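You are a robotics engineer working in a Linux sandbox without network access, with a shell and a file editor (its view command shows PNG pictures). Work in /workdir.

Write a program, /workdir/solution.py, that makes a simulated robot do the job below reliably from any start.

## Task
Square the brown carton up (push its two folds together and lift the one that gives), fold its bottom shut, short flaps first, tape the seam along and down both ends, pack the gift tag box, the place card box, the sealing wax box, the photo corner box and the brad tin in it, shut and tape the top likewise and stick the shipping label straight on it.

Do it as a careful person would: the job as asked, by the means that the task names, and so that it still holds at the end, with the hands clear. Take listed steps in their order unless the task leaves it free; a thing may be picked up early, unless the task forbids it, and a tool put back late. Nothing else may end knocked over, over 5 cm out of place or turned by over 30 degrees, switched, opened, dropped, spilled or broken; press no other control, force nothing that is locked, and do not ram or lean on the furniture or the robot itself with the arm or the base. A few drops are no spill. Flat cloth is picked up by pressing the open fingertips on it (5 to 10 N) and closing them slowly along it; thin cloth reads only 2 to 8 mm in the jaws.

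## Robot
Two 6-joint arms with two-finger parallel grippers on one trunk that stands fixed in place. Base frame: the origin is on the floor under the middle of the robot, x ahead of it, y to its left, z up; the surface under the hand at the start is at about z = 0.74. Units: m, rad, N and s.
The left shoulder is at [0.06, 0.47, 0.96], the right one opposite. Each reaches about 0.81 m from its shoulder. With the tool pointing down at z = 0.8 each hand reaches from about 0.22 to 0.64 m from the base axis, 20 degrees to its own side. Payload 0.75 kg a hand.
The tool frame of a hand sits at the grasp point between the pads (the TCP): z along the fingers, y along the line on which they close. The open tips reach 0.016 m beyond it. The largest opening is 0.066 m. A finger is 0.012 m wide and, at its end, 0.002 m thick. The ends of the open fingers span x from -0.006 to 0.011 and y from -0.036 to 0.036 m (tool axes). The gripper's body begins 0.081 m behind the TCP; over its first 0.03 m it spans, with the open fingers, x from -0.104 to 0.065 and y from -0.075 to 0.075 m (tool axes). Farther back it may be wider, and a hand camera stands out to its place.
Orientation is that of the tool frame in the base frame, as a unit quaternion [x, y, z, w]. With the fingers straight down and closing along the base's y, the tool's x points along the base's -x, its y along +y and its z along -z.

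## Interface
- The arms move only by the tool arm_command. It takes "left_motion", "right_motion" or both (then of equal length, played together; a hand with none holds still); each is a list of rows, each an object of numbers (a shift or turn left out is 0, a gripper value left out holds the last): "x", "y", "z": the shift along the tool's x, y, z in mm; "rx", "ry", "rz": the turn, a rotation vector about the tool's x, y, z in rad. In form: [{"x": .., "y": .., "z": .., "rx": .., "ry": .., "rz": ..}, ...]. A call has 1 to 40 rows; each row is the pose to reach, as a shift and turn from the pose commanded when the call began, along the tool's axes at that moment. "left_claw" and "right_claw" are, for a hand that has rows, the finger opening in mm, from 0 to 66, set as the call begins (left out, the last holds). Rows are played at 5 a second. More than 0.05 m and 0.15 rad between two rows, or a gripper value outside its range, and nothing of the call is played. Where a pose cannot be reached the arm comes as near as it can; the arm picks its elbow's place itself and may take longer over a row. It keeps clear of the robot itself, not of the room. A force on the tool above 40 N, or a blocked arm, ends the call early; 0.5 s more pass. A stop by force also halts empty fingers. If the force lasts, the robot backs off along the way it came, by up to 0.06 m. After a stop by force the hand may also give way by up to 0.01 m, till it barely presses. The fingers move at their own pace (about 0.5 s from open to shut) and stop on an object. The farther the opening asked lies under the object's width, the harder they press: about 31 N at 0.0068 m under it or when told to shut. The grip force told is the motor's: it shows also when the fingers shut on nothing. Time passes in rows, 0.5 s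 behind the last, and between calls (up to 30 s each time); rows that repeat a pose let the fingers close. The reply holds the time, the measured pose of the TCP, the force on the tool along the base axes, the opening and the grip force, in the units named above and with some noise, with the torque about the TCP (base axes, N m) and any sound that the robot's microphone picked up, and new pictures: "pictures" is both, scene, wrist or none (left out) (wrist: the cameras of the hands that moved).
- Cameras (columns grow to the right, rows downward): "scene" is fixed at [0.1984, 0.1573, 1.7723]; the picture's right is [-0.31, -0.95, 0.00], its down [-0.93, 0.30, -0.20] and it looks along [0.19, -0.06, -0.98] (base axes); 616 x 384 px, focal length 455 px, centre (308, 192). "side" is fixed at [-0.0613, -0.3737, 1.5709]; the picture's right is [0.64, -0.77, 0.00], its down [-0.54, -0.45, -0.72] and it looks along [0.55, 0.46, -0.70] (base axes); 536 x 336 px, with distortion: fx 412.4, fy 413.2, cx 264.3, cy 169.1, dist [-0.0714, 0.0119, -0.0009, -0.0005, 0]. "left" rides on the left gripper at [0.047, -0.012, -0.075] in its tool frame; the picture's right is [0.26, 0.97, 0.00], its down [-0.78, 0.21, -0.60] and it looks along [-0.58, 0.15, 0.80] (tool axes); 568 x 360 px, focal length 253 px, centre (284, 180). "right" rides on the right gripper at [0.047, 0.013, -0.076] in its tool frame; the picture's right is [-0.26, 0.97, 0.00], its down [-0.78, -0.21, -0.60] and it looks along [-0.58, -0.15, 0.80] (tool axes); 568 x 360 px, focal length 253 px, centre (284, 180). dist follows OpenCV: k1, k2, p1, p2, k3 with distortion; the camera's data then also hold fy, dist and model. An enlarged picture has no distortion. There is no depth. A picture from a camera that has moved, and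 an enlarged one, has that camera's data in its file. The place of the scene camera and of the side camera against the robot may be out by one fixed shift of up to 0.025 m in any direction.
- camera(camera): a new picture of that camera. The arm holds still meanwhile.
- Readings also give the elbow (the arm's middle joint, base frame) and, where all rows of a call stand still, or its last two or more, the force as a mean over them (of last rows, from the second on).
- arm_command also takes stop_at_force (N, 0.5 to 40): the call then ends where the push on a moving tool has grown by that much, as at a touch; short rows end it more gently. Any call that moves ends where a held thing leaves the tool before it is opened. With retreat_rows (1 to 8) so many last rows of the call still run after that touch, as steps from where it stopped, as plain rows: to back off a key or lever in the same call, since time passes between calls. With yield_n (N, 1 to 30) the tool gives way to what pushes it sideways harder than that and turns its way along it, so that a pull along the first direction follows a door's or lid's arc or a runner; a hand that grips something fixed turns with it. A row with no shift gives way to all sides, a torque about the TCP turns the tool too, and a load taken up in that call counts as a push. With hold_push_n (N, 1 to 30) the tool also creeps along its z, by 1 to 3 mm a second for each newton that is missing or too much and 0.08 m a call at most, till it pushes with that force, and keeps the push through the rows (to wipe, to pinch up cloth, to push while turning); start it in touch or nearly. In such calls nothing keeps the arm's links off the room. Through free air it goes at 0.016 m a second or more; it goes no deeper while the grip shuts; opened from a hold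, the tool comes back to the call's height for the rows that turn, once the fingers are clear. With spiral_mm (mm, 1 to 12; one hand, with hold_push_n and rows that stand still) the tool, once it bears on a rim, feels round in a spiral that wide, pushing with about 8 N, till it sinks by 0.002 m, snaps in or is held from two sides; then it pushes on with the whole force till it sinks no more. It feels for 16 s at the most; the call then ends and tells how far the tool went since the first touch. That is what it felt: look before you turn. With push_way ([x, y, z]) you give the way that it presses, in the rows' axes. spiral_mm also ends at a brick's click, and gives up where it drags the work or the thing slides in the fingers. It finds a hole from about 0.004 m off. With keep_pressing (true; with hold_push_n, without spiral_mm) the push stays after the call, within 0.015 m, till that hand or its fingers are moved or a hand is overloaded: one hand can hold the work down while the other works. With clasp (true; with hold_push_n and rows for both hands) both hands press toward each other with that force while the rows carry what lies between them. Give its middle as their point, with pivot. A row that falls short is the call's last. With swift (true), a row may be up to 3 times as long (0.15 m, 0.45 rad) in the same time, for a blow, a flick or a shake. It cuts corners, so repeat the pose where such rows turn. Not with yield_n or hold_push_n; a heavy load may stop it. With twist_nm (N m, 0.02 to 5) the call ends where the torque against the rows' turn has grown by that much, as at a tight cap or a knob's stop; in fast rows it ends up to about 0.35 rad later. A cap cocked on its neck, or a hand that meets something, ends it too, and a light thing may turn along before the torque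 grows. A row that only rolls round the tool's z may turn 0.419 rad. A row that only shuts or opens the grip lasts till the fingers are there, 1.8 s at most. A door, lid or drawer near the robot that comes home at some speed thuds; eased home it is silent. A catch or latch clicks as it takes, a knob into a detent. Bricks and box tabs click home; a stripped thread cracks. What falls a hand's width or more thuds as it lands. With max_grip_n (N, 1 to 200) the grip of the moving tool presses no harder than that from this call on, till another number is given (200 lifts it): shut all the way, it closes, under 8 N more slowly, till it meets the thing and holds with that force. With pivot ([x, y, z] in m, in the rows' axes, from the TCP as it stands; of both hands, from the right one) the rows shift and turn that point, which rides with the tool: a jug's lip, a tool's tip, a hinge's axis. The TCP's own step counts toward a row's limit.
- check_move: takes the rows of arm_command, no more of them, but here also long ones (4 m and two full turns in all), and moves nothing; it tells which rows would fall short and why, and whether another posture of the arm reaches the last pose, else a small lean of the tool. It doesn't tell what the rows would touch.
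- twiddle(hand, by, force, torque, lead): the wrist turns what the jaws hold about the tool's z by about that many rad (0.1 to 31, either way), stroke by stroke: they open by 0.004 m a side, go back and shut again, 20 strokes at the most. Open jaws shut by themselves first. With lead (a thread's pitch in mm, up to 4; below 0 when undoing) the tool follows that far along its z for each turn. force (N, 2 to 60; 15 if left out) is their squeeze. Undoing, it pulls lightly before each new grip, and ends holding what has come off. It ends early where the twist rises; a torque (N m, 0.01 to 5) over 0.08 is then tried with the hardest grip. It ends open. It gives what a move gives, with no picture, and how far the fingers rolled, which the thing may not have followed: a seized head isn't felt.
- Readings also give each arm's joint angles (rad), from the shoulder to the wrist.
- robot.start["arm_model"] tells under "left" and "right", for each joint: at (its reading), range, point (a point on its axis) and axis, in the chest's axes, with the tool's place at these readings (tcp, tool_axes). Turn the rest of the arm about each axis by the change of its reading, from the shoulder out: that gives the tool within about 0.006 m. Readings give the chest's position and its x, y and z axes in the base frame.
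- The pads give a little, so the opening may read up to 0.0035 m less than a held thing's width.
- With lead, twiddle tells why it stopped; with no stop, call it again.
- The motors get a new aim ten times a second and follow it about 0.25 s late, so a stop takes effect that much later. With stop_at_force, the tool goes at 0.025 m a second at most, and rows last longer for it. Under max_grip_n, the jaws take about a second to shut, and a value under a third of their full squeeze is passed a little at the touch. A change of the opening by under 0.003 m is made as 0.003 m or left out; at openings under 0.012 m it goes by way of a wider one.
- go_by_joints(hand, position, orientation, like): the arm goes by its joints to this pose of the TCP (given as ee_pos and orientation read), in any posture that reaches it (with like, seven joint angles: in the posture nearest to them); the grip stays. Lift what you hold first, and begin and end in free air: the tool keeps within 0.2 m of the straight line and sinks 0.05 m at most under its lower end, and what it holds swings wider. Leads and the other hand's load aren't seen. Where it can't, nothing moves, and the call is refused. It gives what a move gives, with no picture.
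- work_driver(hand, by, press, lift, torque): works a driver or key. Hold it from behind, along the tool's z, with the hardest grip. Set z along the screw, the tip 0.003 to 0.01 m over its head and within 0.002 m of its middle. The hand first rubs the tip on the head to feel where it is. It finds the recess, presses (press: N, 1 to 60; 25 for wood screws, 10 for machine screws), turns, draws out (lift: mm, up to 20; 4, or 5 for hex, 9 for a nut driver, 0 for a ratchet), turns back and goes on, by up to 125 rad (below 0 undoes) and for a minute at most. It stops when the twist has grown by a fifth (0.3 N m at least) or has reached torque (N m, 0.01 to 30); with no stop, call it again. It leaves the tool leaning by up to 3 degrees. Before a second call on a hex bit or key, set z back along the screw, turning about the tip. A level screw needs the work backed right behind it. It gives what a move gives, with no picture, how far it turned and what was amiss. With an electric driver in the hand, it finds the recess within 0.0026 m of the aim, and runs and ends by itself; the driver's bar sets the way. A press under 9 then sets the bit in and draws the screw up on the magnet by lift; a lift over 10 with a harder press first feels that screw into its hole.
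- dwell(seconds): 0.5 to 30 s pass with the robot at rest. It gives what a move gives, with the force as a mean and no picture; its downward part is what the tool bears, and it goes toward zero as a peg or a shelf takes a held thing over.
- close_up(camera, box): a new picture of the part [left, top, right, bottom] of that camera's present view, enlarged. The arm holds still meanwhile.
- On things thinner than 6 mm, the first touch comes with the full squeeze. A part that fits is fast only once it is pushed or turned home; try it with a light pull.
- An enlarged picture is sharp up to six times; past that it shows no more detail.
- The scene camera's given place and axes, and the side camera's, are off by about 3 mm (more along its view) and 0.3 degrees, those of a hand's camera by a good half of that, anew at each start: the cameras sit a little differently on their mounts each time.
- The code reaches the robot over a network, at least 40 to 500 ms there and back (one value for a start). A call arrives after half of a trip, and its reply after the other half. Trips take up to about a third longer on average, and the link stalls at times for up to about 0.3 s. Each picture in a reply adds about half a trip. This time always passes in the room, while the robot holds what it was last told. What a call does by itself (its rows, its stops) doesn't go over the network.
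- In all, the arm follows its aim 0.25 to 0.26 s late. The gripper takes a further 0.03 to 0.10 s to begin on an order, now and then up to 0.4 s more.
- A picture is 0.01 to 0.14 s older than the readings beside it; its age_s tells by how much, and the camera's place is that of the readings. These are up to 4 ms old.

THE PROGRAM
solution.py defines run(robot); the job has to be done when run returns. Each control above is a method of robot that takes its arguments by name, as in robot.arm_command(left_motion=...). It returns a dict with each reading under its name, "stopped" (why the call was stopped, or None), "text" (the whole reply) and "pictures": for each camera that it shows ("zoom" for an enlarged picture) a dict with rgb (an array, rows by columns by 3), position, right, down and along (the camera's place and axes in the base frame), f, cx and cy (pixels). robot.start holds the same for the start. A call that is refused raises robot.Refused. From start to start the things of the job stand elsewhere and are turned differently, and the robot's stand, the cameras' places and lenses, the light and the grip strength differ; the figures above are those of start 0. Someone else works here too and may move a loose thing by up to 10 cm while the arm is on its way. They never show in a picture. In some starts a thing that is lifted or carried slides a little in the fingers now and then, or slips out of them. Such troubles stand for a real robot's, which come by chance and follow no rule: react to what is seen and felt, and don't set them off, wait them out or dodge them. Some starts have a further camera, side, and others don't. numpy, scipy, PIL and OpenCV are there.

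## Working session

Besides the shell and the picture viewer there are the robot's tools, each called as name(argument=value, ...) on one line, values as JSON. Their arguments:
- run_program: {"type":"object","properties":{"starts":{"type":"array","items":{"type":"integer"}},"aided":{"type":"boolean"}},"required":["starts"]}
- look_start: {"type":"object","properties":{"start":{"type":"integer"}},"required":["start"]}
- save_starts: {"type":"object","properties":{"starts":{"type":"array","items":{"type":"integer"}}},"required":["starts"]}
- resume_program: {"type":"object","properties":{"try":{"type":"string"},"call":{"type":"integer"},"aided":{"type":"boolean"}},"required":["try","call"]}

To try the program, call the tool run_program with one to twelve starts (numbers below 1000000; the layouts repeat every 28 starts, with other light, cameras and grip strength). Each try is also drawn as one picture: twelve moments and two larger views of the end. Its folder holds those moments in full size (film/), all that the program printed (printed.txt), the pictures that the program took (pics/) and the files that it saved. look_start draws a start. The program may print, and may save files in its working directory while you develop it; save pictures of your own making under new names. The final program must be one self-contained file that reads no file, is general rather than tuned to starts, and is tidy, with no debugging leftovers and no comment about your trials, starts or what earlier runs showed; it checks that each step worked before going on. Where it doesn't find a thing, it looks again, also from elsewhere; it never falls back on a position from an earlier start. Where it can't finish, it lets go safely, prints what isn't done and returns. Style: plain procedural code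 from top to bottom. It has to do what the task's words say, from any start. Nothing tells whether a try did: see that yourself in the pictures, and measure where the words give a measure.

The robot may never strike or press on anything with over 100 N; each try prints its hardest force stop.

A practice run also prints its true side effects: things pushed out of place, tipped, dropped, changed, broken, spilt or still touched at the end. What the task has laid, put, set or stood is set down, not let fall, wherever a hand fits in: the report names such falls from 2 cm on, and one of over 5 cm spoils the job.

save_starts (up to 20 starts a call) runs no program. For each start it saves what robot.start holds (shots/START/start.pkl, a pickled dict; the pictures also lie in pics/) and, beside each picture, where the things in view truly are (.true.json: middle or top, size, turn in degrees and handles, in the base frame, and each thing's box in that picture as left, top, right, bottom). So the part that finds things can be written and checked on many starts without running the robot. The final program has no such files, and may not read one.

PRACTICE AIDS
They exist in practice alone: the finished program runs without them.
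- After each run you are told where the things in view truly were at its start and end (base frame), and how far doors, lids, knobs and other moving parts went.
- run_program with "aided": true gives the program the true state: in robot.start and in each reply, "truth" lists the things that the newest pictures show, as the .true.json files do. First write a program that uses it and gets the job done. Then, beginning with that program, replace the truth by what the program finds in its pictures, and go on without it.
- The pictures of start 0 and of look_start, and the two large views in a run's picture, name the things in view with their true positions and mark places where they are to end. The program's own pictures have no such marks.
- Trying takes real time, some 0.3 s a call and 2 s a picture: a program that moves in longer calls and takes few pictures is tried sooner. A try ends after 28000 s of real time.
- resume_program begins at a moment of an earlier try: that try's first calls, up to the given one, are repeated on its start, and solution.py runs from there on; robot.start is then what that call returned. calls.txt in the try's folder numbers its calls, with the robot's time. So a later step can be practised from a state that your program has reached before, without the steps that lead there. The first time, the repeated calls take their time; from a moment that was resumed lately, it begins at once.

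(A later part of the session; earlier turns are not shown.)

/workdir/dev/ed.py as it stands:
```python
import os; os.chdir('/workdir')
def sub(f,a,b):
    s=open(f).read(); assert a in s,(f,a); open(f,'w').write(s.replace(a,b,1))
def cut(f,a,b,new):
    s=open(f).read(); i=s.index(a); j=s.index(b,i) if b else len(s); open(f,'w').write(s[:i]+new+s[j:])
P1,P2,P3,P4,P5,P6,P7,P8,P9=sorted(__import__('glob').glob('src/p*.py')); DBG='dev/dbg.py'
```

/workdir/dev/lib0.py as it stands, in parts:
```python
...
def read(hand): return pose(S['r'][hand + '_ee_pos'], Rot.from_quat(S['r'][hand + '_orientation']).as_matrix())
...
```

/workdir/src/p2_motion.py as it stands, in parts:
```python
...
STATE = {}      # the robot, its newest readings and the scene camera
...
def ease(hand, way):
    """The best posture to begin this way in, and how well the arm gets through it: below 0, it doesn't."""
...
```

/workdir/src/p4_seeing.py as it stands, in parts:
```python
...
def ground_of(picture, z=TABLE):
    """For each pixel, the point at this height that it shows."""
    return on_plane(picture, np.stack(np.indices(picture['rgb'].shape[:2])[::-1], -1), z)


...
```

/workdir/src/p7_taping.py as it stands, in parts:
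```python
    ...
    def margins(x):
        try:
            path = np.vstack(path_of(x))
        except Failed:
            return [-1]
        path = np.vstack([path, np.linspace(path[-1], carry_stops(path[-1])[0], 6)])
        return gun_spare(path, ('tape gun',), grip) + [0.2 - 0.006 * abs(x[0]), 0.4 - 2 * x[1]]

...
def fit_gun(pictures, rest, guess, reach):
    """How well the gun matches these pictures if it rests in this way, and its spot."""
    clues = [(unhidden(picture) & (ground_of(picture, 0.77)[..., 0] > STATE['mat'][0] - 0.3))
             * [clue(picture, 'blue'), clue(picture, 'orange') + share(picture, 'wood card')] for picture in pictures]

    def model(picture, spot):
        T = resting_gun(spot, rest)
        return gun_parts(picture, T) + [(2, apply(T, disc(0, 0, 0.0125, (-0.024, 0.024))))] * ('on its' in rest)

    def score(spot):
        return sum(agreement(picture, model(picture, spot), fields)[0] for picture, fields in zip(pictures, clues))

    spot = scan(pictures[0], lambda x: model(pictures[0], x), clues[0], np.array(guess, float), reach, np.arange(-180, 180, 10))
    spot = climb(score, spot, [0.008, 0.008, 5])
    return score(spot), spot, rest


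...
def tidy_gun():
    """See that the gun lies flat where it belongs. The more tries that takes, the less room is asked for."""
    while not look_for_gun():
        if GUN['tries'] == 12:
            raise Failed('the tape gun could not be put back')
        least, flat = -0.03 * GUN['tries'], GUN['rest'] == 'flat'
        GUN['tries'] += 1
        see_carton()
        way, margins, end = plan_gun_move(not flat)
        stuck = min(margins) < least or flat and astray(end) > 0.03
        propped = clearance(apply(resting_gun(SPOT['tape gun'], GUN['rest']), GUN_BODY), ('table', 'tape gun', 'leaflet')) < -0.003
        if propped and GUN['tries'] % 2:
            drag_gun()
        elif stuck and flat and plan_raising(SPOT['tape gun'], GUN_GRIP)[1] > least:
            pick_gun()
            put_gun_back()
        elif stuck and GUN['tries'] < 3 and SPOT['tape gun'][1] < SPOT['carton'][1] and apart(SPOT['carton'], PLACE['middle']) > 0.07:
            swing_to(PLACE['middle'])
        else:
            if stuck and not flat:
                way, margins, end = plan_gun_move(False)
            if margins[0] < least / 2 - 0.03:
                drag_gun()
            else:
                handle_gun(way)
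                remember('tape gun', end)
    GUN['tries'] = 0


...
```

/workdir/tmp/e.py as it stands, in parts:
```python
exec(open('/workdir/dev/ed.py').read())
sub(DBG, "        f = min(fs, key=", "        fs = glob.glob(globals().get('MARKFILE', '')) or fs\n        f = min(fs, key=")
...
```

resume_program(try="175_start124", call=174, aided=true)

```text
start 124: the program ran to its end; ended at 513 s after 86 calls; force stops 0; side effects: none; picture: runs/176_start124/film.png
truly, at the start (base frame, m): gift tag box middle [0.519, 0.372, 0.759], turned -93.0 degrees; brown carton inside top [0.403, 0.099, 0.818], turned -105.0 degrees; place card box middle [0.519, 0.282, 0.76], turned -87.0 degrees; sealing wax box middle [0.384, 0.373, 0.757], turned -87.0 degrees; photo corner box middle [0.409, 0.282, 0.758], turned -93.0 degrees; brad tin middle [0.329, 0.283, 0.756], turned -90.0 degrees; shipping label middle [0.341, -0.436, 0.815], turned -102.0 degrees; brown carton back bottom flap middle [0.32, -0.034, 0.751], turned to 0.0 degrees (shut 90.0, open 0.0); brown carton back wall middle [0.404, -0.056, 0.751], turned to 178.0 degrees (shut 90.0, open 0.0); brown carton back top flap middle [0.487, -0.079, 0.751], turned to 0.0 degrees (shut 90.0, open 0.0); brown carton front bottom flap middle [0.36, 0.111, 0.742], turned to 0.0 degrees (shut 90.0, open 0.0); brown carton left bottom flap middle [0.373, 0.144, 0.748], turned to 0.0 degrees (shut 90.0, open 0.0); brown carton left wall middle [0.452, 0.122, 0.748], turned to 2.0 degrees (shut 90.0, open 0.0); order tray middle [0.434, 0.327, 0.745], turned -90.0 degrees; brown carton front top flap middle [0.526, 0.065, 0.742], turned to 0.0 degrees (shut 90.0, open 0.0); brown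 carton left top flap middle [0.532, 0.1, 0.748], turned to 0.0 degrees (shut 90.0, open 0.0)
truly, at the end (base frame, m): brown carton middle [0.329, 0.082, 0.864], turned -87.0 degrees; gift tag box middle [0.519, 0.372, 0.759], turned -93.0 degrees; place card box middle [0.519, 0.282, 0.76], turned -87.0 degrees; sealing wax box middle [0.384, 0.373, 0.757], turned -87.0 degrees; photo corner box middle [0.409, 0.282, 0.758], turned -93.0 degrees; brad tin middle [0.329, 0.283, 0.756], turned -90.0 degrees; shipping label middle [0.341, -0.436, 0.815], turned -102.0 degrees; label feeder middle [0.366, -0.441, 0.777], turned -102.0 degrees
truly, parts that move: brown carton back bottom flap turns from 90 (shut) to 0 (open) degrees: 0 at the start, -1.5 to 90.5 on the way, 45.3 at the end; brown carton back wall turns from 90 (shut) to 0 (open) degrees: 178 at the start, 55.8 to 178 on the way, 92.6 at the end; brown carton back top flap turns from 90 (shut) to 0 (open) degrees: 0 at the start, 0 to 2.3 on the way, 1.2 at the end; brown carton front bottom flap turns from 90 (shut) to 0 (open) degrees: 0 at the start, -1.5 to 89.3 on the way, 44.6 at the end; brown carton left bottom flap turns from 90 (shut) to 0 (open) degrees: 0 at the start, 0 to 161.3 on the way, 93.6 at the end; brown carton left wall turns from 90 (shut) to 0 (open) degrees: 2 at the start, 2 to 124.2 on the way, 87.4 at the end; brown carton front top flap turns from 90 (shut) to 0 (open) degrees: 0 at the start, -0.4 to 1.4 on the way, 0.8 at the end; brown carton left top flap turns from 90 (shut) to 0 (open) degrees: 0 at the start, 0 to 0 on the way, -0 at the end
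```

```bash
cd /workdir && cut -c1-170 runs/176_start124/log.txt | grep -v "carton" | tail -30
```

```text
 316 tape gun scene 0 [ 512 -405] -14.0 m0.19
 316 tape gun scene 1 [ 511 -394] -9.8 m0.18
 316 fit_gun [4] ('on its back', 492, [186, -361, -78]) ('face down', 472, [524, -154, -92])
 316 fit_gun [5] ('on its back', 1514, [193, -383, 72]) ('l at 3 degrees', 1476, [190, -386, 67])
 331 fit_gun [5, 6] ('on its back', 1431, [185, -380, 78]) (' at -9 degrees', 1345, [185, -373, -78])
 338 SLIDE on its back tip [-0.41  0.14  1.81] [ 185 -380   78] [ 521 -256    6]
 353 SHORT right hand out of reach, approached as far as the arm can: row 1 (row 1: the arm would meet the robot's body; 
 353 REFUSED go_by_joints right it found no way there; nothing moved [ 0.14 -0.88  2.86  0.35  0.98 -1.1 ] [ 0.13 -0.85  0.    2.88  0.36  0.94 -1.12]
 353 Failed redo tidy_gun Failed the right arm found no way ['tidy_gun:2098', 'drag_gun:2692', 'drag_gun:2076', 'go:445', 'play:2664', 'play:403', 'carry_on:420', 'hop:34
 357 tape gun scene 8 [ 234 -493] 75.5 m0.22
 357 tape gun scene 9 [ 235 -491] 57.0 m0.24
 357 fit_gun [11] ('on its back', 487, [186, -361, -78]) ('face down', 469, [524, -154, -92])
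 357 fit_gun [12] ('on its back', 1505, [193, -382, 72]) ('l at 3 degrees', 1467, [191, -384, 67])
 370 fit_gun [12, 13] ('on its back', 1414, [184, -379, 77]) (' at -9 degrees', 1347, [185, -373, -78])
 377 SLIDE on its back tip [-0.42  0.09  1.83] [ 184 -379   77] [ 521 -256   16]
 406 tape gun scene 17 [ 234 -491] 53.2 m0.23
 406 tape gun scene 18 [ 235 -491] 59.7 m0.24
 406 fit_gun [20] ('face down', 913, [523, -153, -94]) ('on its back', 499, [186, -361, -77])
 406 fit_gun [21] ('face down', 3993, [523, -152, -94]) (' at 51 degrees', -1332, [492, -171, -49])
 420 fit_gun [21, 22] ('face down', 2545, [523, -154, -94]) ('flat', -8597, [520, -153, -117])
 426 SLIDE face down tip [-0.03  0.12  1.93] [ 523 -154  -94] [ 522 -255  -67]
 459 tape gun scene 24 [ 545 -319] -74.8 m0.11
 459 tape gun scene 25 [ 545 -320] -75.3 m0.11
 459 fit_gun [27] ('at -21 degrees', 2158, [513, -243, -62]) (' at -9 degrees', 2087, [510, -238, -59])
 459 fit_gun [28] ('at -21 degrees', 8500, [513, -244, -62]) (' at -9 degrees', 8288, [510, -237, -59])
 473 fit_gun [28, 29] ('at -21 degrees', 15574, [511, -241, -62]) (' at -9 degrees', 13935, [513, -244, -60])
 479 SLIDE on its roll at -21 degrees tip [0.06 0.5  1.86] [ 511 -241  -62] [ 527 -245    6]
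 512 tape gun scene 31 [ 527 -241] -5.1 m0.96
 512 tape gun scene 32 [ 527 -242] -5.3 m0.96
 512 RESULT True
```

resume_program(try="175_start126", call=201, aided=true)

```text
start 126: the program ran to its end; ended at 564 s after 123 calls; force stops 0; side effects: none; picture: runs/177_start126/film.png
truly, at the start (base frame, m): gift tag box middle [0.52, 0.44, 0.759], turned -93.0 degrees; brown carton inside top [0.424, 0.157, 0.818], turned -83.0 degrees; place card box middle [0.52, 0.35, 0.76], turned -87.0 degrees; sealing wax box middle [0.385, 0.44, 0.757], turned -87.0 degrees; photo corner box middle [0.41, 0.35, 0.758], turned -93.0 degrees; brad tin middle [0.33, 0.35, 0.756], turned -90.0 degrees; shipping label middle [0.448, -0.367, 0.815], turned -113.0 degrees; brown carton back bottom flap middle [0.399, 0.003, 0.751], turned to 0.0 degrees (shut 90.0, open 0.0); brown carton front bottom flap middle [0.38, 0.152, 0.742], turned to 0.0 degrees (shut 90.0, open 0.0); brown carton back wall middle [0.484, 0.014, 0.751], turned to 178.0 degrees (shut 90.0, open 0.0); brown carton left bottom flap middle [0.379, 0.187, 0.748], turned to 0.0 degrees (shut 90.0, open 0.0); brown carton right wall middle [0.489, -0.021, 0.744], turned to 2.0 degrees (shut 90.0, open 0.0); blue tape gun middle [0.418, -0.193, 0.769], turned -5.0 degrees; brown carton left wall middle [0.461, 0.197, 0.748], turned to 2.0 degrees (shut 90.0, open 0.0); order tray middle [0.435, 0.395, 0.745], turned -90.0 degrees; brown carton back top flap middle [0.57, 0.025, 0.751], turned to 0.0 degrees (shut 90.0, open 0.0)
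truly, at the end (base frame, m): brown carton middle [0.321, 0.156, 0.864], turned -87.0 degrees; gift tag box middle [0.52, 0.44, 0.759], turned -93.0 degrees; brown carton inside top [0.398, 0.16, 0.906], turned -87.0 degrees; place card box middle [0.52, 0.35, 0.76], turned -87.0 degrees; sealing wax box middle [0.385, 0.44, 0.757], turned -87.0 degrees; photo corner box middle [0.41, 0.35, 0.758], turned -93.0 degrees; brad tin middle [0.33, 0.35, 0.756], turned -90.0 degrees; shipping label middle [0.448, -0.367, 0.815], turned -113.0 degrees; teal t-shirt middle [0.63, 0.623, 0.776], its own corners (two of the hem, then the upper outer ends) [[0.635, 0.544, 0.745], [0.627, 0.616, 0.745], [0.729, 0.673, 0.745], [0.554, 0.568, 0.745]], the middle of its top edge [0.653, 0.707, 0.749], 20% lying open; order tray middle [0.435, 0.395, 0.745], turned -90.0 degrees
truly, parts that move: brown carton back bottom flap turns from 90 (shut) to 0 (open) degrees: 0 at the start, -1.5 to 90.6 on the way, 42.4 at the end; brown carton front bottom flap turns from 90 (shut) to 0 (open) degrees: 0 at the start, -1.5 to 90.6 on the way, 44.9 at the end; brown carton back wall turns from 90 (shut) to 0 (open) degrees: 178 at the start, 53.2 to 178 on the way, 92.6 at the end; brown carton left bottom flap turns from 90 (shut) to 0 (open) degrees: 0 at the start, 0 to 161.1 on the way, 97.5 at the end; brown carton right wall turns from 90 (shut) to 0 (open) degrees: 2 at the start, 2 to 126.8 on the way, 87.4 at the end; brown carton left wall turns from 90 (shut) to 0 (open) degrees: 2 at the start, 2 to 126.8 on the way, 87.4 at the end; brown carton back top flap turns from 90 (shut) to 0 (open) degrees: 0 at the start, 0 to 3 on the way, 1.1 at the end; brown carton right top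 flap turns from 90 (shut) to 0 (open) degrees: -0 at the start, -0 to 0.1 on the way, 0 at the end
```

```bash
cd /workdir && cut -c1-170 runs/177_start126/log.txt | grep -v "carton" | tail -30; grep offsets runs/175_start124/log.txt runs/175_start130/log.txt; cat tmp/v2.py; python3 tmp/v2.py "176_start124:4,5,20,21" 2 500
```

```text
 476 Failed redo tidy_gun Failed the right hand cannot reach [ 0.51 -0.15  0.87] ['tidy_gun:2110', 'handle_gun:2047', 'approach:496']
 476 tape gun scene 33 [ 432 -244] -142.6 m0.18
 476 tape gun scene 34 [ 430 -245] -142.6 m0.18
 476 fit_gun [36] ('at -21 degrees', 1220, [410, -205, -150]) (' at -9 degrees', 1072, [404, -208, -149])
 476 fit_gun [37] ('at -21 degrees', 4691, [410, -204, -151]) (' at -9 degrees', 4006, [411, -205, -148])
 491 fit_gun [37, 38] ('at -21 degrees', 11084, [410, -205, -150]) (' at -9 degrees', 8738, [412, -204, -149])
 497 SLIDE on its roll at -21 degrees tip [-0.04  0.25  1.42] [ 410 -205 -150] [ 450 -190 -104]
 497 Failed redo tidy_gun Failed the right hand cannot reach [ 0.51 -0.15  0.87] ['tidy_gun:2110', 'handle_gun:2047', 'approach:496']
 497 tape gun scene 40 [ 430 -247] -142.3 m0.18
 497 tape gun scene 41 [ 432 -245] -142.3 m0.17
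 497 fit_gun [43] ('at -21 degrees', 1224, [410, -205, -150]) (' at -9 degrees', 1082, [405, -209, -148])
 497 fit_gun [44] ('at -21 degrees', 4687, [410, -204, -151]) (' at -9 degrees', 4001, [411, -205, -148])
 511 fit_gun [44, 45] ('at -21 degrees', 11046, [410, -204, -151]) (' at -9 degrees', 8687, [411, -205, -149])
 518 SLIDE on its roll at -21 degrees tip [-0.04  0.26  1.41] [ 410 -204 -151] [ 449 -190 -105]
 518 Failed redo tidy_gun Failed the right hand cannot reach [ 0.51 -0.15  0.87] ['tidy_gun:2110', 'handle_gun:2047', 'approach:496']
 521 tape gun scene 47 [ 432 -244] -142.6 m0.18
 521 tape gun scene 48 [ 430 -245] -142.6 m0.18
 521 fit_gun [50] ('at -21 degrees', 1221, [410, -205, -150]) (' at -9 degrees', 1072, [404, -208, -149])
 521 fit_gun [51] ('at -21 degrees', 4697, [410, -204, -151]) (' at -9 degrees', 4010, [411, -205, -148])
 533 fit_gun [51, 52] ('at -21 degrees', 11072, [411, -205, -150]) (' at -9 degrees', 8740, [411, -204, -149])
 539 SLIDE on its roll at -21 degrees tip [-0.04  0.25  1.41] [ 411 -205 -150] [ 450 -190 -103]
 539 Failed redo tidy_gun Failed the right hand cannot reach [ 0.51 -0.15  0.87] ['tidy_gun:2110', 'handle_gun:2047', 'approach:496']
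 539 tape gun scene 54 [ 430 -247] -142.8 m0.18
 539 tape gun scene 55 [ 430 -245] -142.8 m0.18
 539 fit_gun [57] ('at -21 degrees', 1221, [410, -205, -150]) (' at -9 degrees', 1071, [404, -208, -149])
 539 fit_gun [58] ('at -21 degrees', 4683, [410, -204, -151]) (' at -9 degrees', 3999, [411, -205, -148])
 554 fit_gun [58, 59] ('at -21 degrees', 11005, [411, -204, -151]) (' at -9 degrees', 8644, [412, -205, -149])
 560 SLIDE on its roll at -21 degrees tip [-0.04  0.26  1.41] [ 411 -204 -151] [ 449 -191 -106]
 560 Failed redo tidy_gun Failed the right hand cannot reach [ 0.51 -0.15  0.87] ['tidy_gun:2110', 'handle_gun:2047', 'approach:496']
 564 RESULT None
exec(open('/workdir/dev/off.py').read())
ims=[]
for a in sys.argv[1].split():
    r,ids=a.split(':'); P=pickle.load(open(f'/workdir/runs/{r}/pics.pkl','rb'))
    for i in ids.split(','):
        im=cv2.imdecode(P[int(i)]['jpg'],1); cv2.putText(im,f'{r[4:]}:{i}',(4,22),0,0.7,(255,255,0),2); ims.append(im)
save(tile(ims,int(sys.argv[2]),int(sys.argv[3])))
```

View /workdir/tmp/a.png

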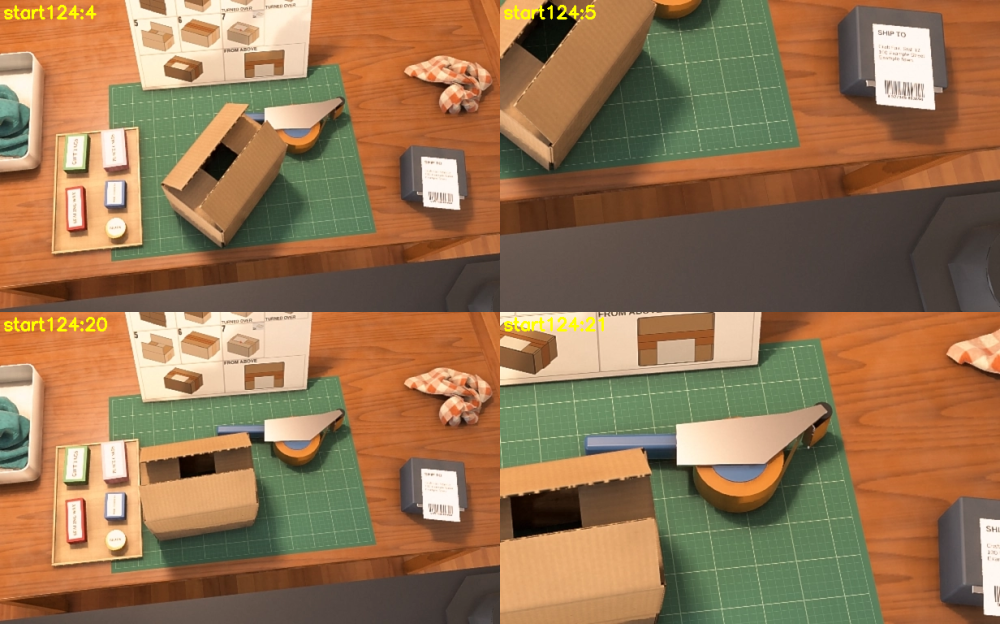

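```bash
cd /workdir && cut -c1-170 runs/177_start126/log.txt | grep -v "carton\|tape gun scene" | head -16; python3 tmp/v2.py "177_start126:5,13,21,37" 2 450
```

```text
 314 resumed /workdir/runs/175_start126/marks/00314.2_drop0.pkl 314.2
 314 fit_gun [4] ('face down', 240, [465, -84, 171]) (' at 27 degrees', 13, [290, 187, 78])
 314 fit_gun [5] ('face down', 1099, [465, -87, 172]) (' at 51 degrees', -2863, [476, -65, 12])
 327 fit_gun [5, 6] ('face down', 369, [464, -87, 172]) ('at -21 degrees', -18, [758, -183, 192])
 334 SLIDE face down tip [-0.16 -0.12  1.49] [464 -87 172] [ 478 -243   12]
 384 fit_gun [15] ('face down', 248, [465, -84, 171]) ('flat', 11, [373, 144, -112])
 384 fit_gun [16] ('face down', 1136, [463, -86, 172]) (' at 27 degrees', -623, [402, 72, 294])
 397 fit_gun [16, 17] ('face down', 436, [464, -87, 172]) (' at 27 degrees', -1484, [443, 157, 342])
 403 SLIDE face down tip [0.05 0.12 1.25] [464 -87 172] [ 397 -214 -154]
 435 fit_gun [22] ('at -21 degrees', 1218, [410, -205, -150]) (' at -9 degrees', 1076, [405, -209, -148])
 435 fit_gun [23] ('at -21 degrees', 4698, [410, -204, -151]) (' at -9 degrees', 4013, [411, -205, -148])
 447 fit_gun [23, 24] ('at -21 degrees', 11179, [411, -204, -151]) (' at -9 degrees', 8801, [412, -204, -149])
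 454 SLIDE on its roll at -21 degrees tip [-0.04  0.26  1.41] [ 411 -204 -151] [ 449 -191 -106]
 454 Failed redo tidy_gun Failed the right hand cannot reach [ 0.51 -0.15  0.87] ['tidy_gun:2110', 'handle_gun:2047', 'approach:496']
 458 fit_gun [29] ('at -21 degrees', 1222, [410, -205, -150]) (' at -9 degrees', 1070, [404, -207, -149])
 458 fit_gun [30] ('at -21 degrees', 4679, [410, -204, -151]) (' at -9 degrees', 3994, [411, -205, -148])
```

View /workdir/tmp/a.png

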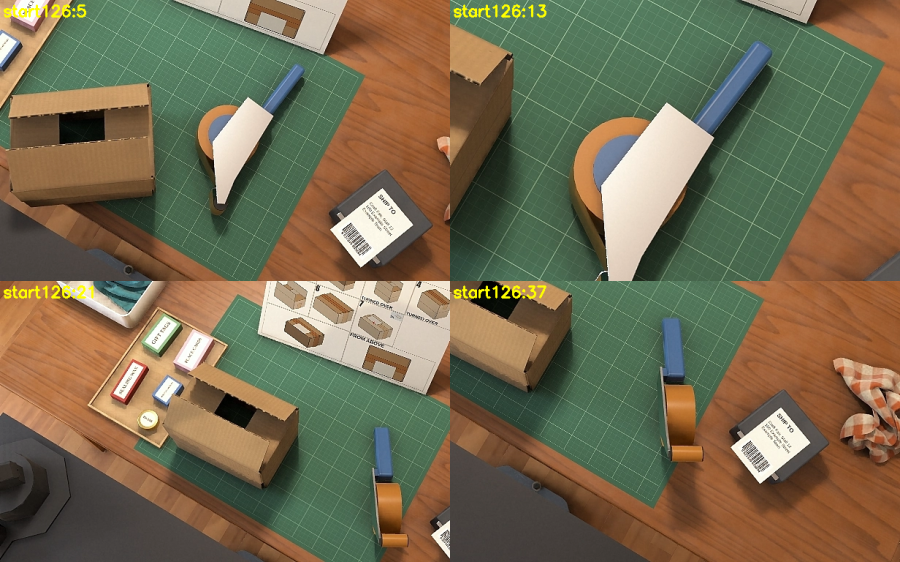

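```bash
cd /workdir && cat > tmp/e1.py <<'EOF'
exec(open('/workdir/dev/ed.py').read())
sub(P7, "(ground_of(picture, 0.77)[..., 0] > STATE['mat'][0] - 0.3))", "(ground_of(picture)[..., 0] > STATE['mat'][0] - 0.245))")
sub(P7, "            if margins[0] < least / 2 - 0.03:", "            if margins[0] < least / 2 - 0.03 or ease('right', way)[1] is None:")
EOF
python3 tmp/e1.py && ./mk
```

```text
(no output)
```

resume_program(try="175_start126", call=201, aided=true)

```text
start 126: the program ran to its end; ended at 559 s after 122 calls; force stops 0; side effects: none; picture: runs/178_start126/film.png
truly, at the start (base frame, m): gift tag box middle [0.52, 0.44, 0.759], turned -93.0 degrees; brown carton inside top [0.424, 0.157, 0.818], turned -83.0 degrees; place card box middle [0.52, 0.35, 0.76], turned -87.0 degrees; sealing wax box middle [0.385, 0.44, 0.757], turned -87.0 degrees; photo corner box middle [0.41, 0.35, 0.758], turned -93.0 degrees; brad tin middle [0.33, 0.35, 0.756], turned -90.0 degrees; shipping label middle [0.448, -0.367, 0.815], turned -113.0 degrees; brown carton back bottom flap middle [0.399, 0.003, 0.751], turned to 0.0 degrees (shut 90.0, open 0.0); brown carton front bottom flap middle [0.38, 0.152, 0.742], turned to 0.0 degrees (shut 90.0, open 0.0); brown carton back wall middle [0.484, 0.014, 0.751], turned to 178.0 degrees (shut 90.0, open 0.0); brown carton left bottom flap middle [0.379, 0.187, 0.748], turned to 0.0 degrees (shut 90.0, open 0.0); brown carton right wall middle [0.489, -0.021, 0.744], turned to 2.0 degrees (shut 90.0, open 0.0); blue tape gun middle [0.418, -0.193, 0.769], turned -5.0 degrees; brown carton left wall middle [0.461, 0.197, 0.748], turned to 2.0 degrees (shut 90.0, open 0.0); order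 tray middle [0.435, 0.395, 0.745], turned -90.0 degrees; brown carton back top flap middle [0.57, 0.025, 0.751], turned to 0.0 degrees (shut 90.0, open 0.0)
truly, at the end (base frame, m): brown carton middle [0.324, 0.155, 0.864], turned -87.0 degrees; gift tag box middle [0.52, 0.44, 0.759], turned -93.0 degrees; brown carton inside top [0.4, 0.16, 0.906], turned -87.0 degrees; place card box middle [0.52, 0.35, 0.76], turned -87.0 degrees; sealing wax box middle [0.385, 0.44, 0.757], turned -87.0 degrees; photo corner box middle [0.41, 0.35, 0.758], turned -93.0 degrees; brad tin middle [0.33, 0.35, 0.756], turned -90.0 degrees; shipping label middle [0.448, -0.367, 0.815], turned -113.0 degrees
truly, parts that move: brown carton back bottom flap turns from 90 (shut) to 0 (open) degrees: 0 at the start, 0 to 42.4 on the way, 42.4 at the end; brown carton front bottom flap turns from 90 (shut) to 0 (open) degrees: 0 at the start, 0 to 45 on the way, 44.9 at the end; brown carton back wall turns from 90 (shut) to 0 (open) degrees: 178 at the start, 92.6 to 178 on the way, 92.6 at the end; brown carton left bottom flap turns from 90 (shut) to 0 (open) degrees: 0 at the start, 0 to 97.6 on the way, 97.5 at the end; brown carton right wall turns from 90 (shut) to 0 (open) degrees: 2 at the start, 2 to 87.4 on the way, 87.4 at the end; brown carton left wall turns from 90 (shut) to 0 (open) degrees: 2 at the start, 2 to 87.4 on the way, 87.4 at the end; brown carton back top flap turns from 90 (shut) to 0 (open) degrees: 0 at the start, 0 to 1.2 on the way, 1.1 at the end; brown carton right bottom flap turns from 90 (shut) to 0 (open) degrees: 98.5 at the start, 97.5 to 98.5 on the way, 97.5 at the end
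```

resume_program(try="175_start125", call=311, aided=true)

```text
start 125: the program ran to its end; ended at 843 s after 166 calls; force stops 0; side effects: none; picture: runs/179_start125/film.png
truly, at the start (base frame, m): brown carton middle [0.48, 0.09, 0.742], turned -90.0 degrees; gift tag box middle [0.57, 0.39, 0.759], turned -93.0 degrees; brown carton inside top [0.438, 0.09, 0.818], turned -90.0 degrees; place card box middle [0.57, 0.3, 0.76], turned -87.0 degrees; sealing wax box middle [0.435, 0.39, 0.757], turned -87.0 degrees; photo corner box middle [0.46, 0.3, 0.758], turned -93.0 degrees; brad tin middle [0.38, 0.3, 0.756], turned -90.0 degrees; shipping label middle [0.464, -0.425, 0.815], turned -90.0 degrees; order tray middle [0.485, 0.345, 0.745], turned -90.0 degrees; brown carton back bottom flap middle [0.394, -0.06, 0.751], turned to 0.0 degrees (shut 90.0, open 0.0); brown carton front bottom flap middle [0.394, 0.09, 0.742], turned to 0.0 degrees (shut 90.0, open 0.0); brown carton left bottom flap middle [0.398, 0.125, 0.748], turned to 0.0 degrees (shut 90.0, open 0.0); brown carton back wall middle [0.481, -0.06, 0.751], turned to 178.0 degrees (shut 90.0, open 0.0); teal t-shirt middle [0.68, 0.573, 0.776], its own corners (two of the hem, then the upper outer ends) [[0.685, 0.494, 0.745], [0.677, 0.566, 0.745], [0.779, 0.623, 0.745], [0.604, 0.518, 0.745]], the middle of its top edge [0.703, 0.657, 0.749], 20% lying open; brown carton left wall middle [0.48, 0.125, 0.748], turned to 2.0 degrees (shut 90.0, open 0.0); washing tub middle [0.69, 0.57, 0.775], turned 0.0 degrees
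truly, at the end (base frame, m): brown carton middle [0.314, 0.012, 0.864], turned -87.0 degrees; gift tag box middle [0.57, 0.39, 0.759], turned -93.0 degrees; brown carton inside top [0.391, 0.016, 0.906], turned -87.0 degrees; place card box middle [0.57, 0.3, 0.76], turned -87.0 degrees; sealing wax box middle [0.435, 0.39, 0.757], turned -87.0 degrees; photo corner box middle [0.46, 0.3, 0.758], turned -93.0 degrees; brad tin middle [0.38, 0.3, 0.756], turned -90.0 degrees; shipping label middle [0.411, -0.516, 0.815], turned -69.0 degrees; label feeder middle [0.435, -0.506, 0.777], turned -69.0 degrees
truly, parts that move: brown carton back bottom flap turns from 90 (shut) to 0 (open) degrees: 0 at the start, -1.5 to 90.5 on the way, 44.3 at the end; brown carton front bottom flap turns from 90 (shut) to 0 (open) degrees: 0 at the start, -1.5 to 90.4 on the way, 44.5 at the end; brown carton left bottom flap turns from 90 (shut) to 0 (open) degrees: 0 at the start, 0 to 163.1 on the way, 95 at the end; brown carton back wall turns from 90 (shut) to 0 (open) degrees: 178 at the start, 53.9 to 178 on the way, 92.6 at the end; brown carton left wall turns from 90 (shut) to 0 (open) degrees: 2 at the start, 2 to 126.1 on the way, 87.4 at the end; brown carton back top flap turns from 90 (shut) to 0 (open) degrees: 0 at the start, -0.1 to 2.6 on the way, 0.9 at the end; brown carton front top flap turns from 90 (shut) to 0 (open) degrees: 0 at the start, -0.5 to 1 on the way, 0.8 at the end; brown carton left top flap turns from 90 (shut) to 0 (open) degrees: 0 at the start, 0 to 0 on the way, -0 at the end
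```

```bash
cd /workdir && for r in 178_start126 179_start125; do echo $r; cut -c1-150 runs/$r/log.txt | grep -E "SLIDE|DRAG|Failed|RESULT|STOP"; done; grep -n "label" runs/175_start125/log.txt | head -4
```

```text
178_start126
 334 SLIDE face down tip [-0.15 -0.11  1.57] [462 -85 172] [ 488 -268    5]
 404 SLIDE face down tip [0.05 0.16 1.24] [464 -87 172] [ 396 -209 -153]
 455 SLIDE on its roll at -21 degrees tip [-0.04  0.23  1.41] [ 406 -199 -152] [ 451 -188 -101]
 479 DRAG on its roll at -21 degrees [ 406 -199 -152] [ 454 -210 -152]
 498 SLIDE on its roll at -21 degrees tip [-0.02  0.05  1.17] [ 451 -207 -151] [ 385 -203 -178]
 524 SLIDE flat  [0.24 0.13 1.24] [ 381 -209 -186] [ 448 -186   -6]
 558 RESULT True
179_start125
 532 SLIDE on its roll at 51 degrees tip [-0.19 -0.1   1.8 ] [ 568 -195  121] [ 534 -255   86]
 557 DRAG on its roll at 51 degrees [ 568 -195  121] [ 523 -273  121]
 576 SLIDE on its roll at 51 degrees tip [-0.17 -0.1   1.99] [ 522 -271  139] [ 569 -257 -123]
 624 SLIDE on its roll at 51 degrees tip [0.05 0.08 2.38] [ 522 -270  138] [ 621 -368   59]
 675 SLIDE on its roll at 51 degrees tip [0.15 0.05 2.05] [ 588 -412  -45] [ 581 -345   57]
 688 Failed redo tidy_gun Failed the hand has missed the handle of the tape gun ['tidy_gun:2110', 'handle_gun:2051']
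 710 SLIDE on its roll at 15 degrees tip [0.08 0.05 2.34] [ 495 -541 -118] [ 642 -513    3]
 758 SLIDE flat  [-0.05  0.23  1.92] [ 472 -355  139] [ 543 -254  101]
 758 SLIDE raising -0.23 [ 472 -355  139]
 783 SLIDE flat  [-0.04  0.04  1.86] [ 540 -254  102] [ 539 -251   92]
 783 SLIDE raising 0.05 [ 540 -254  102]
 783 SLIDE raising 0.05 [ 540 -254  102]
 843 RESULT True
2:  60 label scene 17 [ 467 -425] 0.0 m0.86
```

```bash
cd /workdir && rm -f tmp/extra.py && cat src/p3_camera.py src/p6_flaps.py
```

```text
# ------------------------------------------------------------------ cameras

CAMERA = {}     # for each camera: the correction of its pose, and its colour balance
MAT_SIZE, MAT_GRID, MAT_TOP = (0.45, 0.6), 0.05, TABLE + 0.0005
MAT_COLOUR = np.array([-0.35, -0.27, np.log(135)])
SURVEY = [[0.6, 0.2, 1.6, 0.0, 1.45, -0.5], [1.2, 0.6, 1.4, -0.8, 1.3, -1.2], [1.0, 0.3, 1.45, 0.4, 1.4, 0.9],
          [0.2, 0.3, 2.1, 2.0, 0.8, 1.4], [1.2, 0.7, 1.3, 2.0, -0.9, 1.3], [0.2, 0.4, 1.9, -1.9, -0.9, -2.3]]


def camera_pose(picture):
    """Where a picture was truly taken from."""
    name, told = picture['camera'], picture['told']
    if name in SIDE:
        q = picture['joints']
        return forward(name, q + ARM[name]['offset']) @ inverse(nominal(name, q)) @ told @ CAMERA[name]['error']
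    return told @ CAMERA[name]['error']


def take(name, box=None):
    """A picture from a camera, or an enlarged part of one."""
    if box is None:
        shot = call('camera', camera=name)['pictures'][name]
    else:
        shot = call('close_up', camera=name, box=[int(round(v)) for v in box])['pictures']['zoom']
    picture = dict(camera=name, rgb=np.asarray(shot['rgb']), f=shot['f'], centre=np.array([shot['cx'], shot['cy']]) - 0.5,
                   told=pose(shot['position'], frame(shot['along'], np.asarray(shot['right']))),
                   joints=joints(name) if name in SIDE else None)
    CAMERA.setdefault(name, dict(error=np.eye(4), balance=None))
    picture['pose'] = camera_pose(picture)
    if box is None:
        CAMERA[name]['whole'] = picture
    return picture


def project(picture, points):
    p = (np.asarray(points, float) - picture['pose'][:3, 3]) @ picture['pose'][:3, :3]
    return picture['centre'] + picture['f'] * p[..., :2] / np.maximum(p[..., 2:], 0.01)


def look_at(points, margin=0.03):
    """An enlarged picture of these points from the scene camera."""
    whole = CAMERA['scene']['whole']
    size = np.array(whole['rgb'].shape[1::-1])
    u = project(whole, points)
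    pad = margin * whole['f'] / np.linalg.norm(np.mean(points, 0) - whole['pose'][:3, 3])
    half = size / 2 * np.clip(((np.ptp(u, axis=0) + 2 * pad) / size).max(), 1 / 6, 1)
    middle = np.clip((u.min(0) + u.max(0)) / 2, half, size - half)
    return take('scene', np.r_[middle - half, middle + half])


def sample(picture, image, points, outside=0):
    """The values of an image at the places where these points show."""
    u = project(picture, points)
    return ndimage.map_coordinates(image, [u[..., 1], u[..., 0]], order=1, cval=outside)


def colours(picture, blur=0.8):
    """Redness and blueness against green, and brightness, as logarithms, with the camera's cast taken out."""
    rgb = np.log(cv2.GaussianBlur(picture['rgb'].astype(np.float32), (0, 0), blur) + 3)
    raw = np.dstack([rgb[..., 0] - rgb[..., 1], rgb[..., 2] - rgb[..., 1], rgb[..., 1]])
    balance = CAMERA[picture['camera']]['balance']
    return np.moveaxis(raw - (0 if balance is None else balance.astype(np.float32)), 2, 0)


def is_mat(picture):
    red, blue, light = colours(picture, 1.5)
    return (red < -0.13) & (red > -0.62) & (blue < -0.11) & (light > 3.3)


def balance_on_mat(pictures):
    CAMERA[pictures[0]['camera']]['balance'] = None
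    seen = np.hstack([colours(p, 1.5)[:, ndimage.binary_erosion(is_mat(p), iterations=2)] for p in pictures])
    if seen.shape[1] < 500:
        raise Failed('the cutting mat is not to be seen')
    CAMERA[pictures[0]['camera']]['balance'] = np.median(seen, axis=1) - MAT_COLOUR


def grid_marks(picture, most=700):
    """Points on the mat's bold lines, as rays in the camera's axes, and the lines' directions there."""
    grey = np.log(picture['rgb'].astype(np.float32).sum(2) + 10)

    def slope(order, sigma=1.0):
        return ndimage.gaussian_filter(grey, sigma, order=order)

    xx, yy, xy = slope((0, 2)), slope((2, 0)), slope((1, 1))
    bend = (xx + yy) / 2 - np.hypot((xx - yy) / 2, xy)
    double = np.where(bend < 0, bend ** 2, 0) * np.exp(1j * np.arctan2(2 * xy, xx - yy))
    along = np.angle(ndimage.gaussian_filter(double.real, 2) + 1j * ndimage.gaussian_filter(double.imag, 2)) / 2
    nx, ny = -np.sin(along), np.cos(along)
    off = -(slope((0, 1)) * nx + slope((1, 0)) * ny) / np.minimum(bend, -1e-6)
    inside = ndimage.binary_erosion(ndimage.binary_closing(is_mat(picture), iterations=2), iterations=3)
    v, u = np.nonzero(inside & (np.abs(off) < 0.6) & (bend < -0.004))
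    bold = np.argsort(bend[v, u])[:int(0.35 * len(u))]
    pick = bold[::len(bold) // most + 1]
    v, u = v[pick], u[pick]
    spots = np.c_[u + (off * nx)[v, u], v + (off * ny)[v, u]]
    return (np.c_[(spots - picture['centre']) / picture['f'], np.ones(len(u))],
            np.c_[np.cos(along[v, u]), np.sin(along[v, u]), np.zeros(len(u))])


def on_mat(picture, rays):
    """Where rays meet the mat, and how far away that is."""
    C = camera_pose(picture)
    d = rays @ C[:3, :3].T
    reach = (C[2, 3] - MAT_TOP) / np.maximum(-d[:, 2], 0.05)
    return C[:2, 3] + d[:, :2] * reach[:, None], reach


def line_slant(picture):
    """For each mark, its line's angle to the nearer axis of the grid, and which coordinate the line fixes."""
    rays, along = picture['marks']
    d = on_mat(picture, rays + 0.002 * along)[0] - on_mat(picture, rays)[0]
    return wrap(np.arctan2(d[:, 1], d[:, 0]), np.pi / 2), (np.abs(d[:, 0]) > np.abs(d[:, 1])).astype(int)


def sort_marks(picture, mat):
    """Keep the marks that run along the grid."""
    slant, axis = line_slant(picture)
    rays = picture['marks'][0]
    keep = (np.abs(slant) < 0.15) & (np.linalg.norm(on_mat(picture, rays)[0] - mat, axis=1) < 0.5)
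    picture['lines'] = rays[keep], axis[keep]


def line_phase(picture):
    """Where the lines lie within a square of the grid, in both directions, as sums of complex turns."""
    rays, axis = picture['lines']
    wave = np.exp(2j * np.pi * on_mat(picture, rays)[0] / MAT_GRID)
    return np.array([wave[axis == k, k].sum() for k in (0, 1)])


def phase_shift(phase):
    return np.angle(phase) / (2 * np.pi) * MAT_GRID


def line_misses(picture, crossing=None):
    """How far each mark is from a line of the grid, in pixels; with no crossing given, only the lines' spacing counts."""
    rays, axis = picture['lines']
    spots, reach = on_mat(picture, rays)
    spots = spots - (phase_shift(line_phase(picture)) if crossing is None else crossing)
    return wrap(spots[np.arange(len(axis)), axis], MAT_GRID) / reach * picture['f']


def adjust(misses, start, spread, softness):
    """Fit values that are known to within spread, heeding no miss that is far over softness."""
    x = start / spread
    for _ in range(4):
        r = misses(x * spread) / softness
        J = np.array([(misses((x + 1e-4 * e) * spread) / softness - r) / 1e-4 for e in np.eye(len(x))]).T
        J[np.abs(J).max(1) > 1e4] = 0
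        for _ in range(8):
            weight = 0.2 / (1 + r * r) ** 2
            step = -np.linalg.solve(J.T @ (J * weight[:, None]) + np.eye(len(x)), J.T @ (weight * r) + x)
            x, r = x + step, r + J @ step
    return x * spread


def find_mat(picture):
    xs, ys = np.arange(0, 1.2, 0.005), np.arange(-0.8, 0.8, 0.005)
    green = sample(picture, is_mat(picture).astype(float), corners(xs, ys, (TABLE,))).reshape(len(xs), len(ys))
    share = ndimage.uniform_filter(green, [round(side / 0.005) for side in MAT_SIZE])
    i, j = np.nonzero(share > share.max() - 0.002)
    return np.array([xs[i].mean(), ys[j].mean()])


def calibrate_arm(hand, views, mat):
    """Find an arm's joint offsets and its stand from its camera's views of the mat. Gives a crossing of the grid."""
    spread = np.array([0.02, 0.008, 0.008, 0.04, 0.04, 0.05] + [0.0012] * 3 + [0.003] * 3 + [0.008, 0.008, 0.002, 0.1, 0.1])
    foot = pose(SHOULDER[hand] - 0.12 * Z)

    def over_views(measure):
        def misses(x):
            ARM[hand]['offset'] = x[:6]
            CAMERA[hand]['error'] = pose(x[6:9], turn_by(x[9:12]))
            MOUNT[hand] = foot @ pose(x[14] * Z, turn_by([x[12], x[13], 0])) @ inverse(foot)
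            return np.concatenate([measure(view, x[15:]) for view in views])
        return misses

    def fit(measure, x, softnesses):
        for softness in softnesses:
            x = adjust(over_views(measure), x, spread, softness)
        return x

    def hits(x):
        return np.sum(np.abs(over_views(line_misses)(x)) < 1)

    slanted = fit(lambda view, _: line_slant(view)[0], np.zeros(17), (0.15, 0.05))
    for view in views:
        sort_marks(view, mat)
    phases = [phase_shift(line_phase(view)) for view in views]
    spaced = fit(lambda view, _: line_misses(view), slanted, (3, 1))
    starts = [np.r_[spaced[:15], phase_shift(sum(map(line_phase, views)))]] + [np.r_[slanted[:15], phase] for phase in phases]
    x = fit(line_misses, max((fit(line_misses, start, (6, 2)) for start in starts), key=hits), (0.6, 0.3))
    over_views(line_misses)(x)
    return x[15:], sum(np.sum(np.abs(line_misses(view, x[15:])) < 1.5) > max(80, 0.45 * len(view['lines'][1])) for view in views)


def calibrate_scene(picture, views, mat, crossing):
    """Find where the scene camera truly is, from the same grid; the mat's outline tells which square is which."""
    spread = np.array([0.02] * 3 + [0.005] * 3)
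    told = picture['told'][:3, :3]

    def use(x):
        CAMERA['scene']['error'] = pose(x[:3] @ told, turn_by(x[3:]))
        for seen in [picture, CAMERA['scene']['whole']] + views:
            seen['pose'] = camera_pose(seen)

    def misses(x):
        use(x)
        return line_misses(picture, crossing)

    def phase(height):
        use(np.r_[0, 0, height, 0, 0, 0])
        return line_phase(picture)

    sort_marks(picture, mat)
    height = max(np.arange(-0.04, 0.041, 0.005), key=lambda h: np.abs(phase(h)).sum())
    shift = wrap(crossing - phase_shift(phase(height)), MAT_GRID)
    spots = corners(mat[0] + np.arange(-0.3, 0.3, 0.007), mat[1] + np.arange(-0.38, 0.38, 0.007), (TABLE,))
    near = sum(sample(view, is_mat(view) - 1.0 * (colours(view)[0] > 0.15), spots) for view in views)
    green = is_mat(picture) - 1.0 * (colours(picture)[0] > 0.15)

    def likeness(x):
        use(x)
        return near @ sample(picture, green, spots)

    squares = corners((-MAT_GRID, 0, MAT_GRID), (-MAT_GRID, 0, MAT_GRID), (0,))
    x = max((np.r_[shift + step[:2], height, 0, 0, 0] for step in squares), key=likeness)
    for softness in (3, 1, 0.5):
        x = adjust(misses, x, spread, softness)
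    return np.mean(np.abs(misses(x)) < 1)


def join_arms(crossings):
    """Shift the arms' stands so that both see the grid in the same place."""
    apart = wrap(crossings['left'] - crossings['right'], MAT_GRID)
    for hand, side in SIDE.items():
        MOUNT[hand] = shifted(MOUNT[hand], np.r_[-side * apart / 2, 0])
    return crossings['left'] - apart / 2


def survey(hand, mat, nudge):
    """Calibrate one arm from pictures of the mat."""
    views = []
    for q in SURVEY:
        travel(hand, q + np.array([nudge, 0, 0, 0, 0, nudge]))
        views.append(take(hand))
    park(hand)
    balance_on_mat(views)
    for view in views:
        view['marks'] = grid_marks(view)
    before = ARM[hand]['offset']
    crossing, good = calibrate_arm(hand, views, mat)
    ARM[hand]['q'] = ARM[hand]['q'] + ARM[hand]['offset'] - before
    return crossing, good, views


def calibrate():
    """Bring both arms and the scene camera into the frame of the cutting mat's grid."""
    BLOCKS['unknown'] = [((0.9, 0, 0), 0.8, 2, 0.82), ((0.95, 0, 0), 0.3, 0.4, 1.05)]
    park()
    whole = take('scene')
    balance_on_mat([whole])
    mat = find_mat(whole)
    picture = look_at(corners(mat[0] + np.array([-0.22, 0.22]), mat[1] + np.array([-0.3, 0.3]), (TABLE,)), 0)
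    balance_on_mat([picture])
    picture['marks'] = grid_marks(picture)
    crossings, views = {}, []
    for hand in SIDE:
        for nudge in (0, 0.15, -0.15):
            crossings[hand], good, seen = survey(hand, mat, nudge)
            if good >= 5:
                break
        else:
            raise Failed(f'the {hand} arm could not be calibrated')
        views += seen
    if calibrate_scene(picture, views, mat, join_arms(crossings)) < 0.4:
        raise Failed('the scene camera could not be calibrated')
    STATE['mat'] = find_mat(whole)


# ------------------------------------------------------------------ folding the flaps

def on_top(spot, along, across, up):
    """A point given along and across the carton, and by its height over the shut flaps."""
    return at(spot, along, across, STANCES[STATE['stance']][1] + 0.0495 + up)


def drag_way(path):
    """The left hand pinches the near long flap, takes the carton along the path and leaves it."""
    way = [tip(on_top(spot, 0.02, -0.075, 0.045), tool(spot[2] + 180, 45)) for spot in path]
    return [shifted(way[0], 0.07 * Z)] + way + [shifted(way[-1], 0.07 * Z)]


def drag_to(goal):
    for _ in range(5):
        if apart(SPOT['carton'], goal) < 0.018:
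            return
        way = drag_way(floor_path(goal))
        approach('left', way, 0.04)
        if not still_there():
            continue
        go(0.015, left=way[1])
        settle('left')
        jaws(left=0)
        go(0.01, 0.05, left=way[2:-1])
        settle('left')
        jaws(left=0.03)
        go(0.02, left=way[-1])
        expect_carton(STATE['stance'], goal)
        park('left')
        see_carton()
    raise Failed('the carton could not be moved to where it is taped')


def crease_ways(spot, hand):
    """Ways for a hand to fold its short flap in with one finger, until both fingers stand astride the end wall."""
    arc = np.arange(0, 131, 10) * DEG
    inner = [(0.16, 0.11), (0.135, 0.04), *zip(0.11 - 0.042 * np.sin(arc) + 0.008 * np.cos(arc), 0.042 * np.cos(arc)),
             (0.075, -0.029), (0.075, 0.11)]
    return [[tip(on_top(spot, SIDE[hand] * (along + 0.033), 0.01 + 0.001 * tilt, up), tool(spot[2] - 90, tilt))
             for along, up in inner] for tilt in (10, 18, 25)]


def fold_short_flaps():
    """Fold both short flaps in and crease them against the end walls, so that they stay down."""
    ways = come_to_carton(lambda spot: {hand: choose(hand, crease_ways(spot, hand), 0.066, ('carton',)) for hand in SIDE}, 0.066)
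    go(0.02, **{hand: way[1] for hand, way in ways.items()})
    go(0.009, **{hand: way[2:-1] for hand, way in ways.items()})
    settle(*SIDE)
    jaws(left=0.016, right=0.016)
    jaws(left=0.011, right=0.011)
    jaws(left=0.066, right=0.066)
    go(0.02, **{hand: way[-1] for hand, way in ways.items()})
    expect_carton(STATE['stance'], SPOT['carton'], SPOT['carton'][4:] * [1, 0, 1, 0] + [0, 90, 0, 90])


def long_flap_ways(spot, hand, angles):
    """Ways for a fingertip to take a long flap, the left hand's the far one, through these angles."""
    side, arc = SIDE[hand], np.array(angles) * DEG
    outer = [(0.12, 0.1), (0.1, 0.058), *zip(0.075 - 0.058 * np.sin(arc) + 0.004 * np.cos(arc), 0.058 * np.cos(arc) + 0.004 * np.sin(arc))]
    return [[tip(on_top(spot, 0, side * across, up), tool(spot[2] + turn + 90 * side, 48)) for across, up in outer] for turn in (25, 35, 45)]


def fold_long_flaps():
    """Fold both long flaps down together. Tells whether they went all the way."""
    ways = come_to_carton(lambda spot: {hand: choose(hand, long_flap_ways(spot, hand, range(0, 96, 5)), 0, ('carton',), 0.05)
                                        for hand in SIDE}, 0)
    go(0.02, **{hand: way[1] for hand, way in ways.items()})
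    go(0.01, **{hand: way[2:] for hand, way in ways.items()})
    short = max(gap(actual(hand), aim(hand))[0] for hand in SIDE)
    go(0.02, **{hand: way[-3:5:-2] + way[:1] for hand, way in ways.items()})
    expect_carton(STATE['stance'], SPOT['carton'], [45, 90, 45, 90])
    park()
    return short < 0.014 and see_carton()[[4, 6]].min() > 28


def fold_shut():
    plan_taping()
    drag_to(PLACE['taping'])
    for _ in range(3):
        fold_short_flaps()
        park()
        see_carton()
        if fold_long_flaps():
            return
    raise Failed('the flaps do not go down')
```

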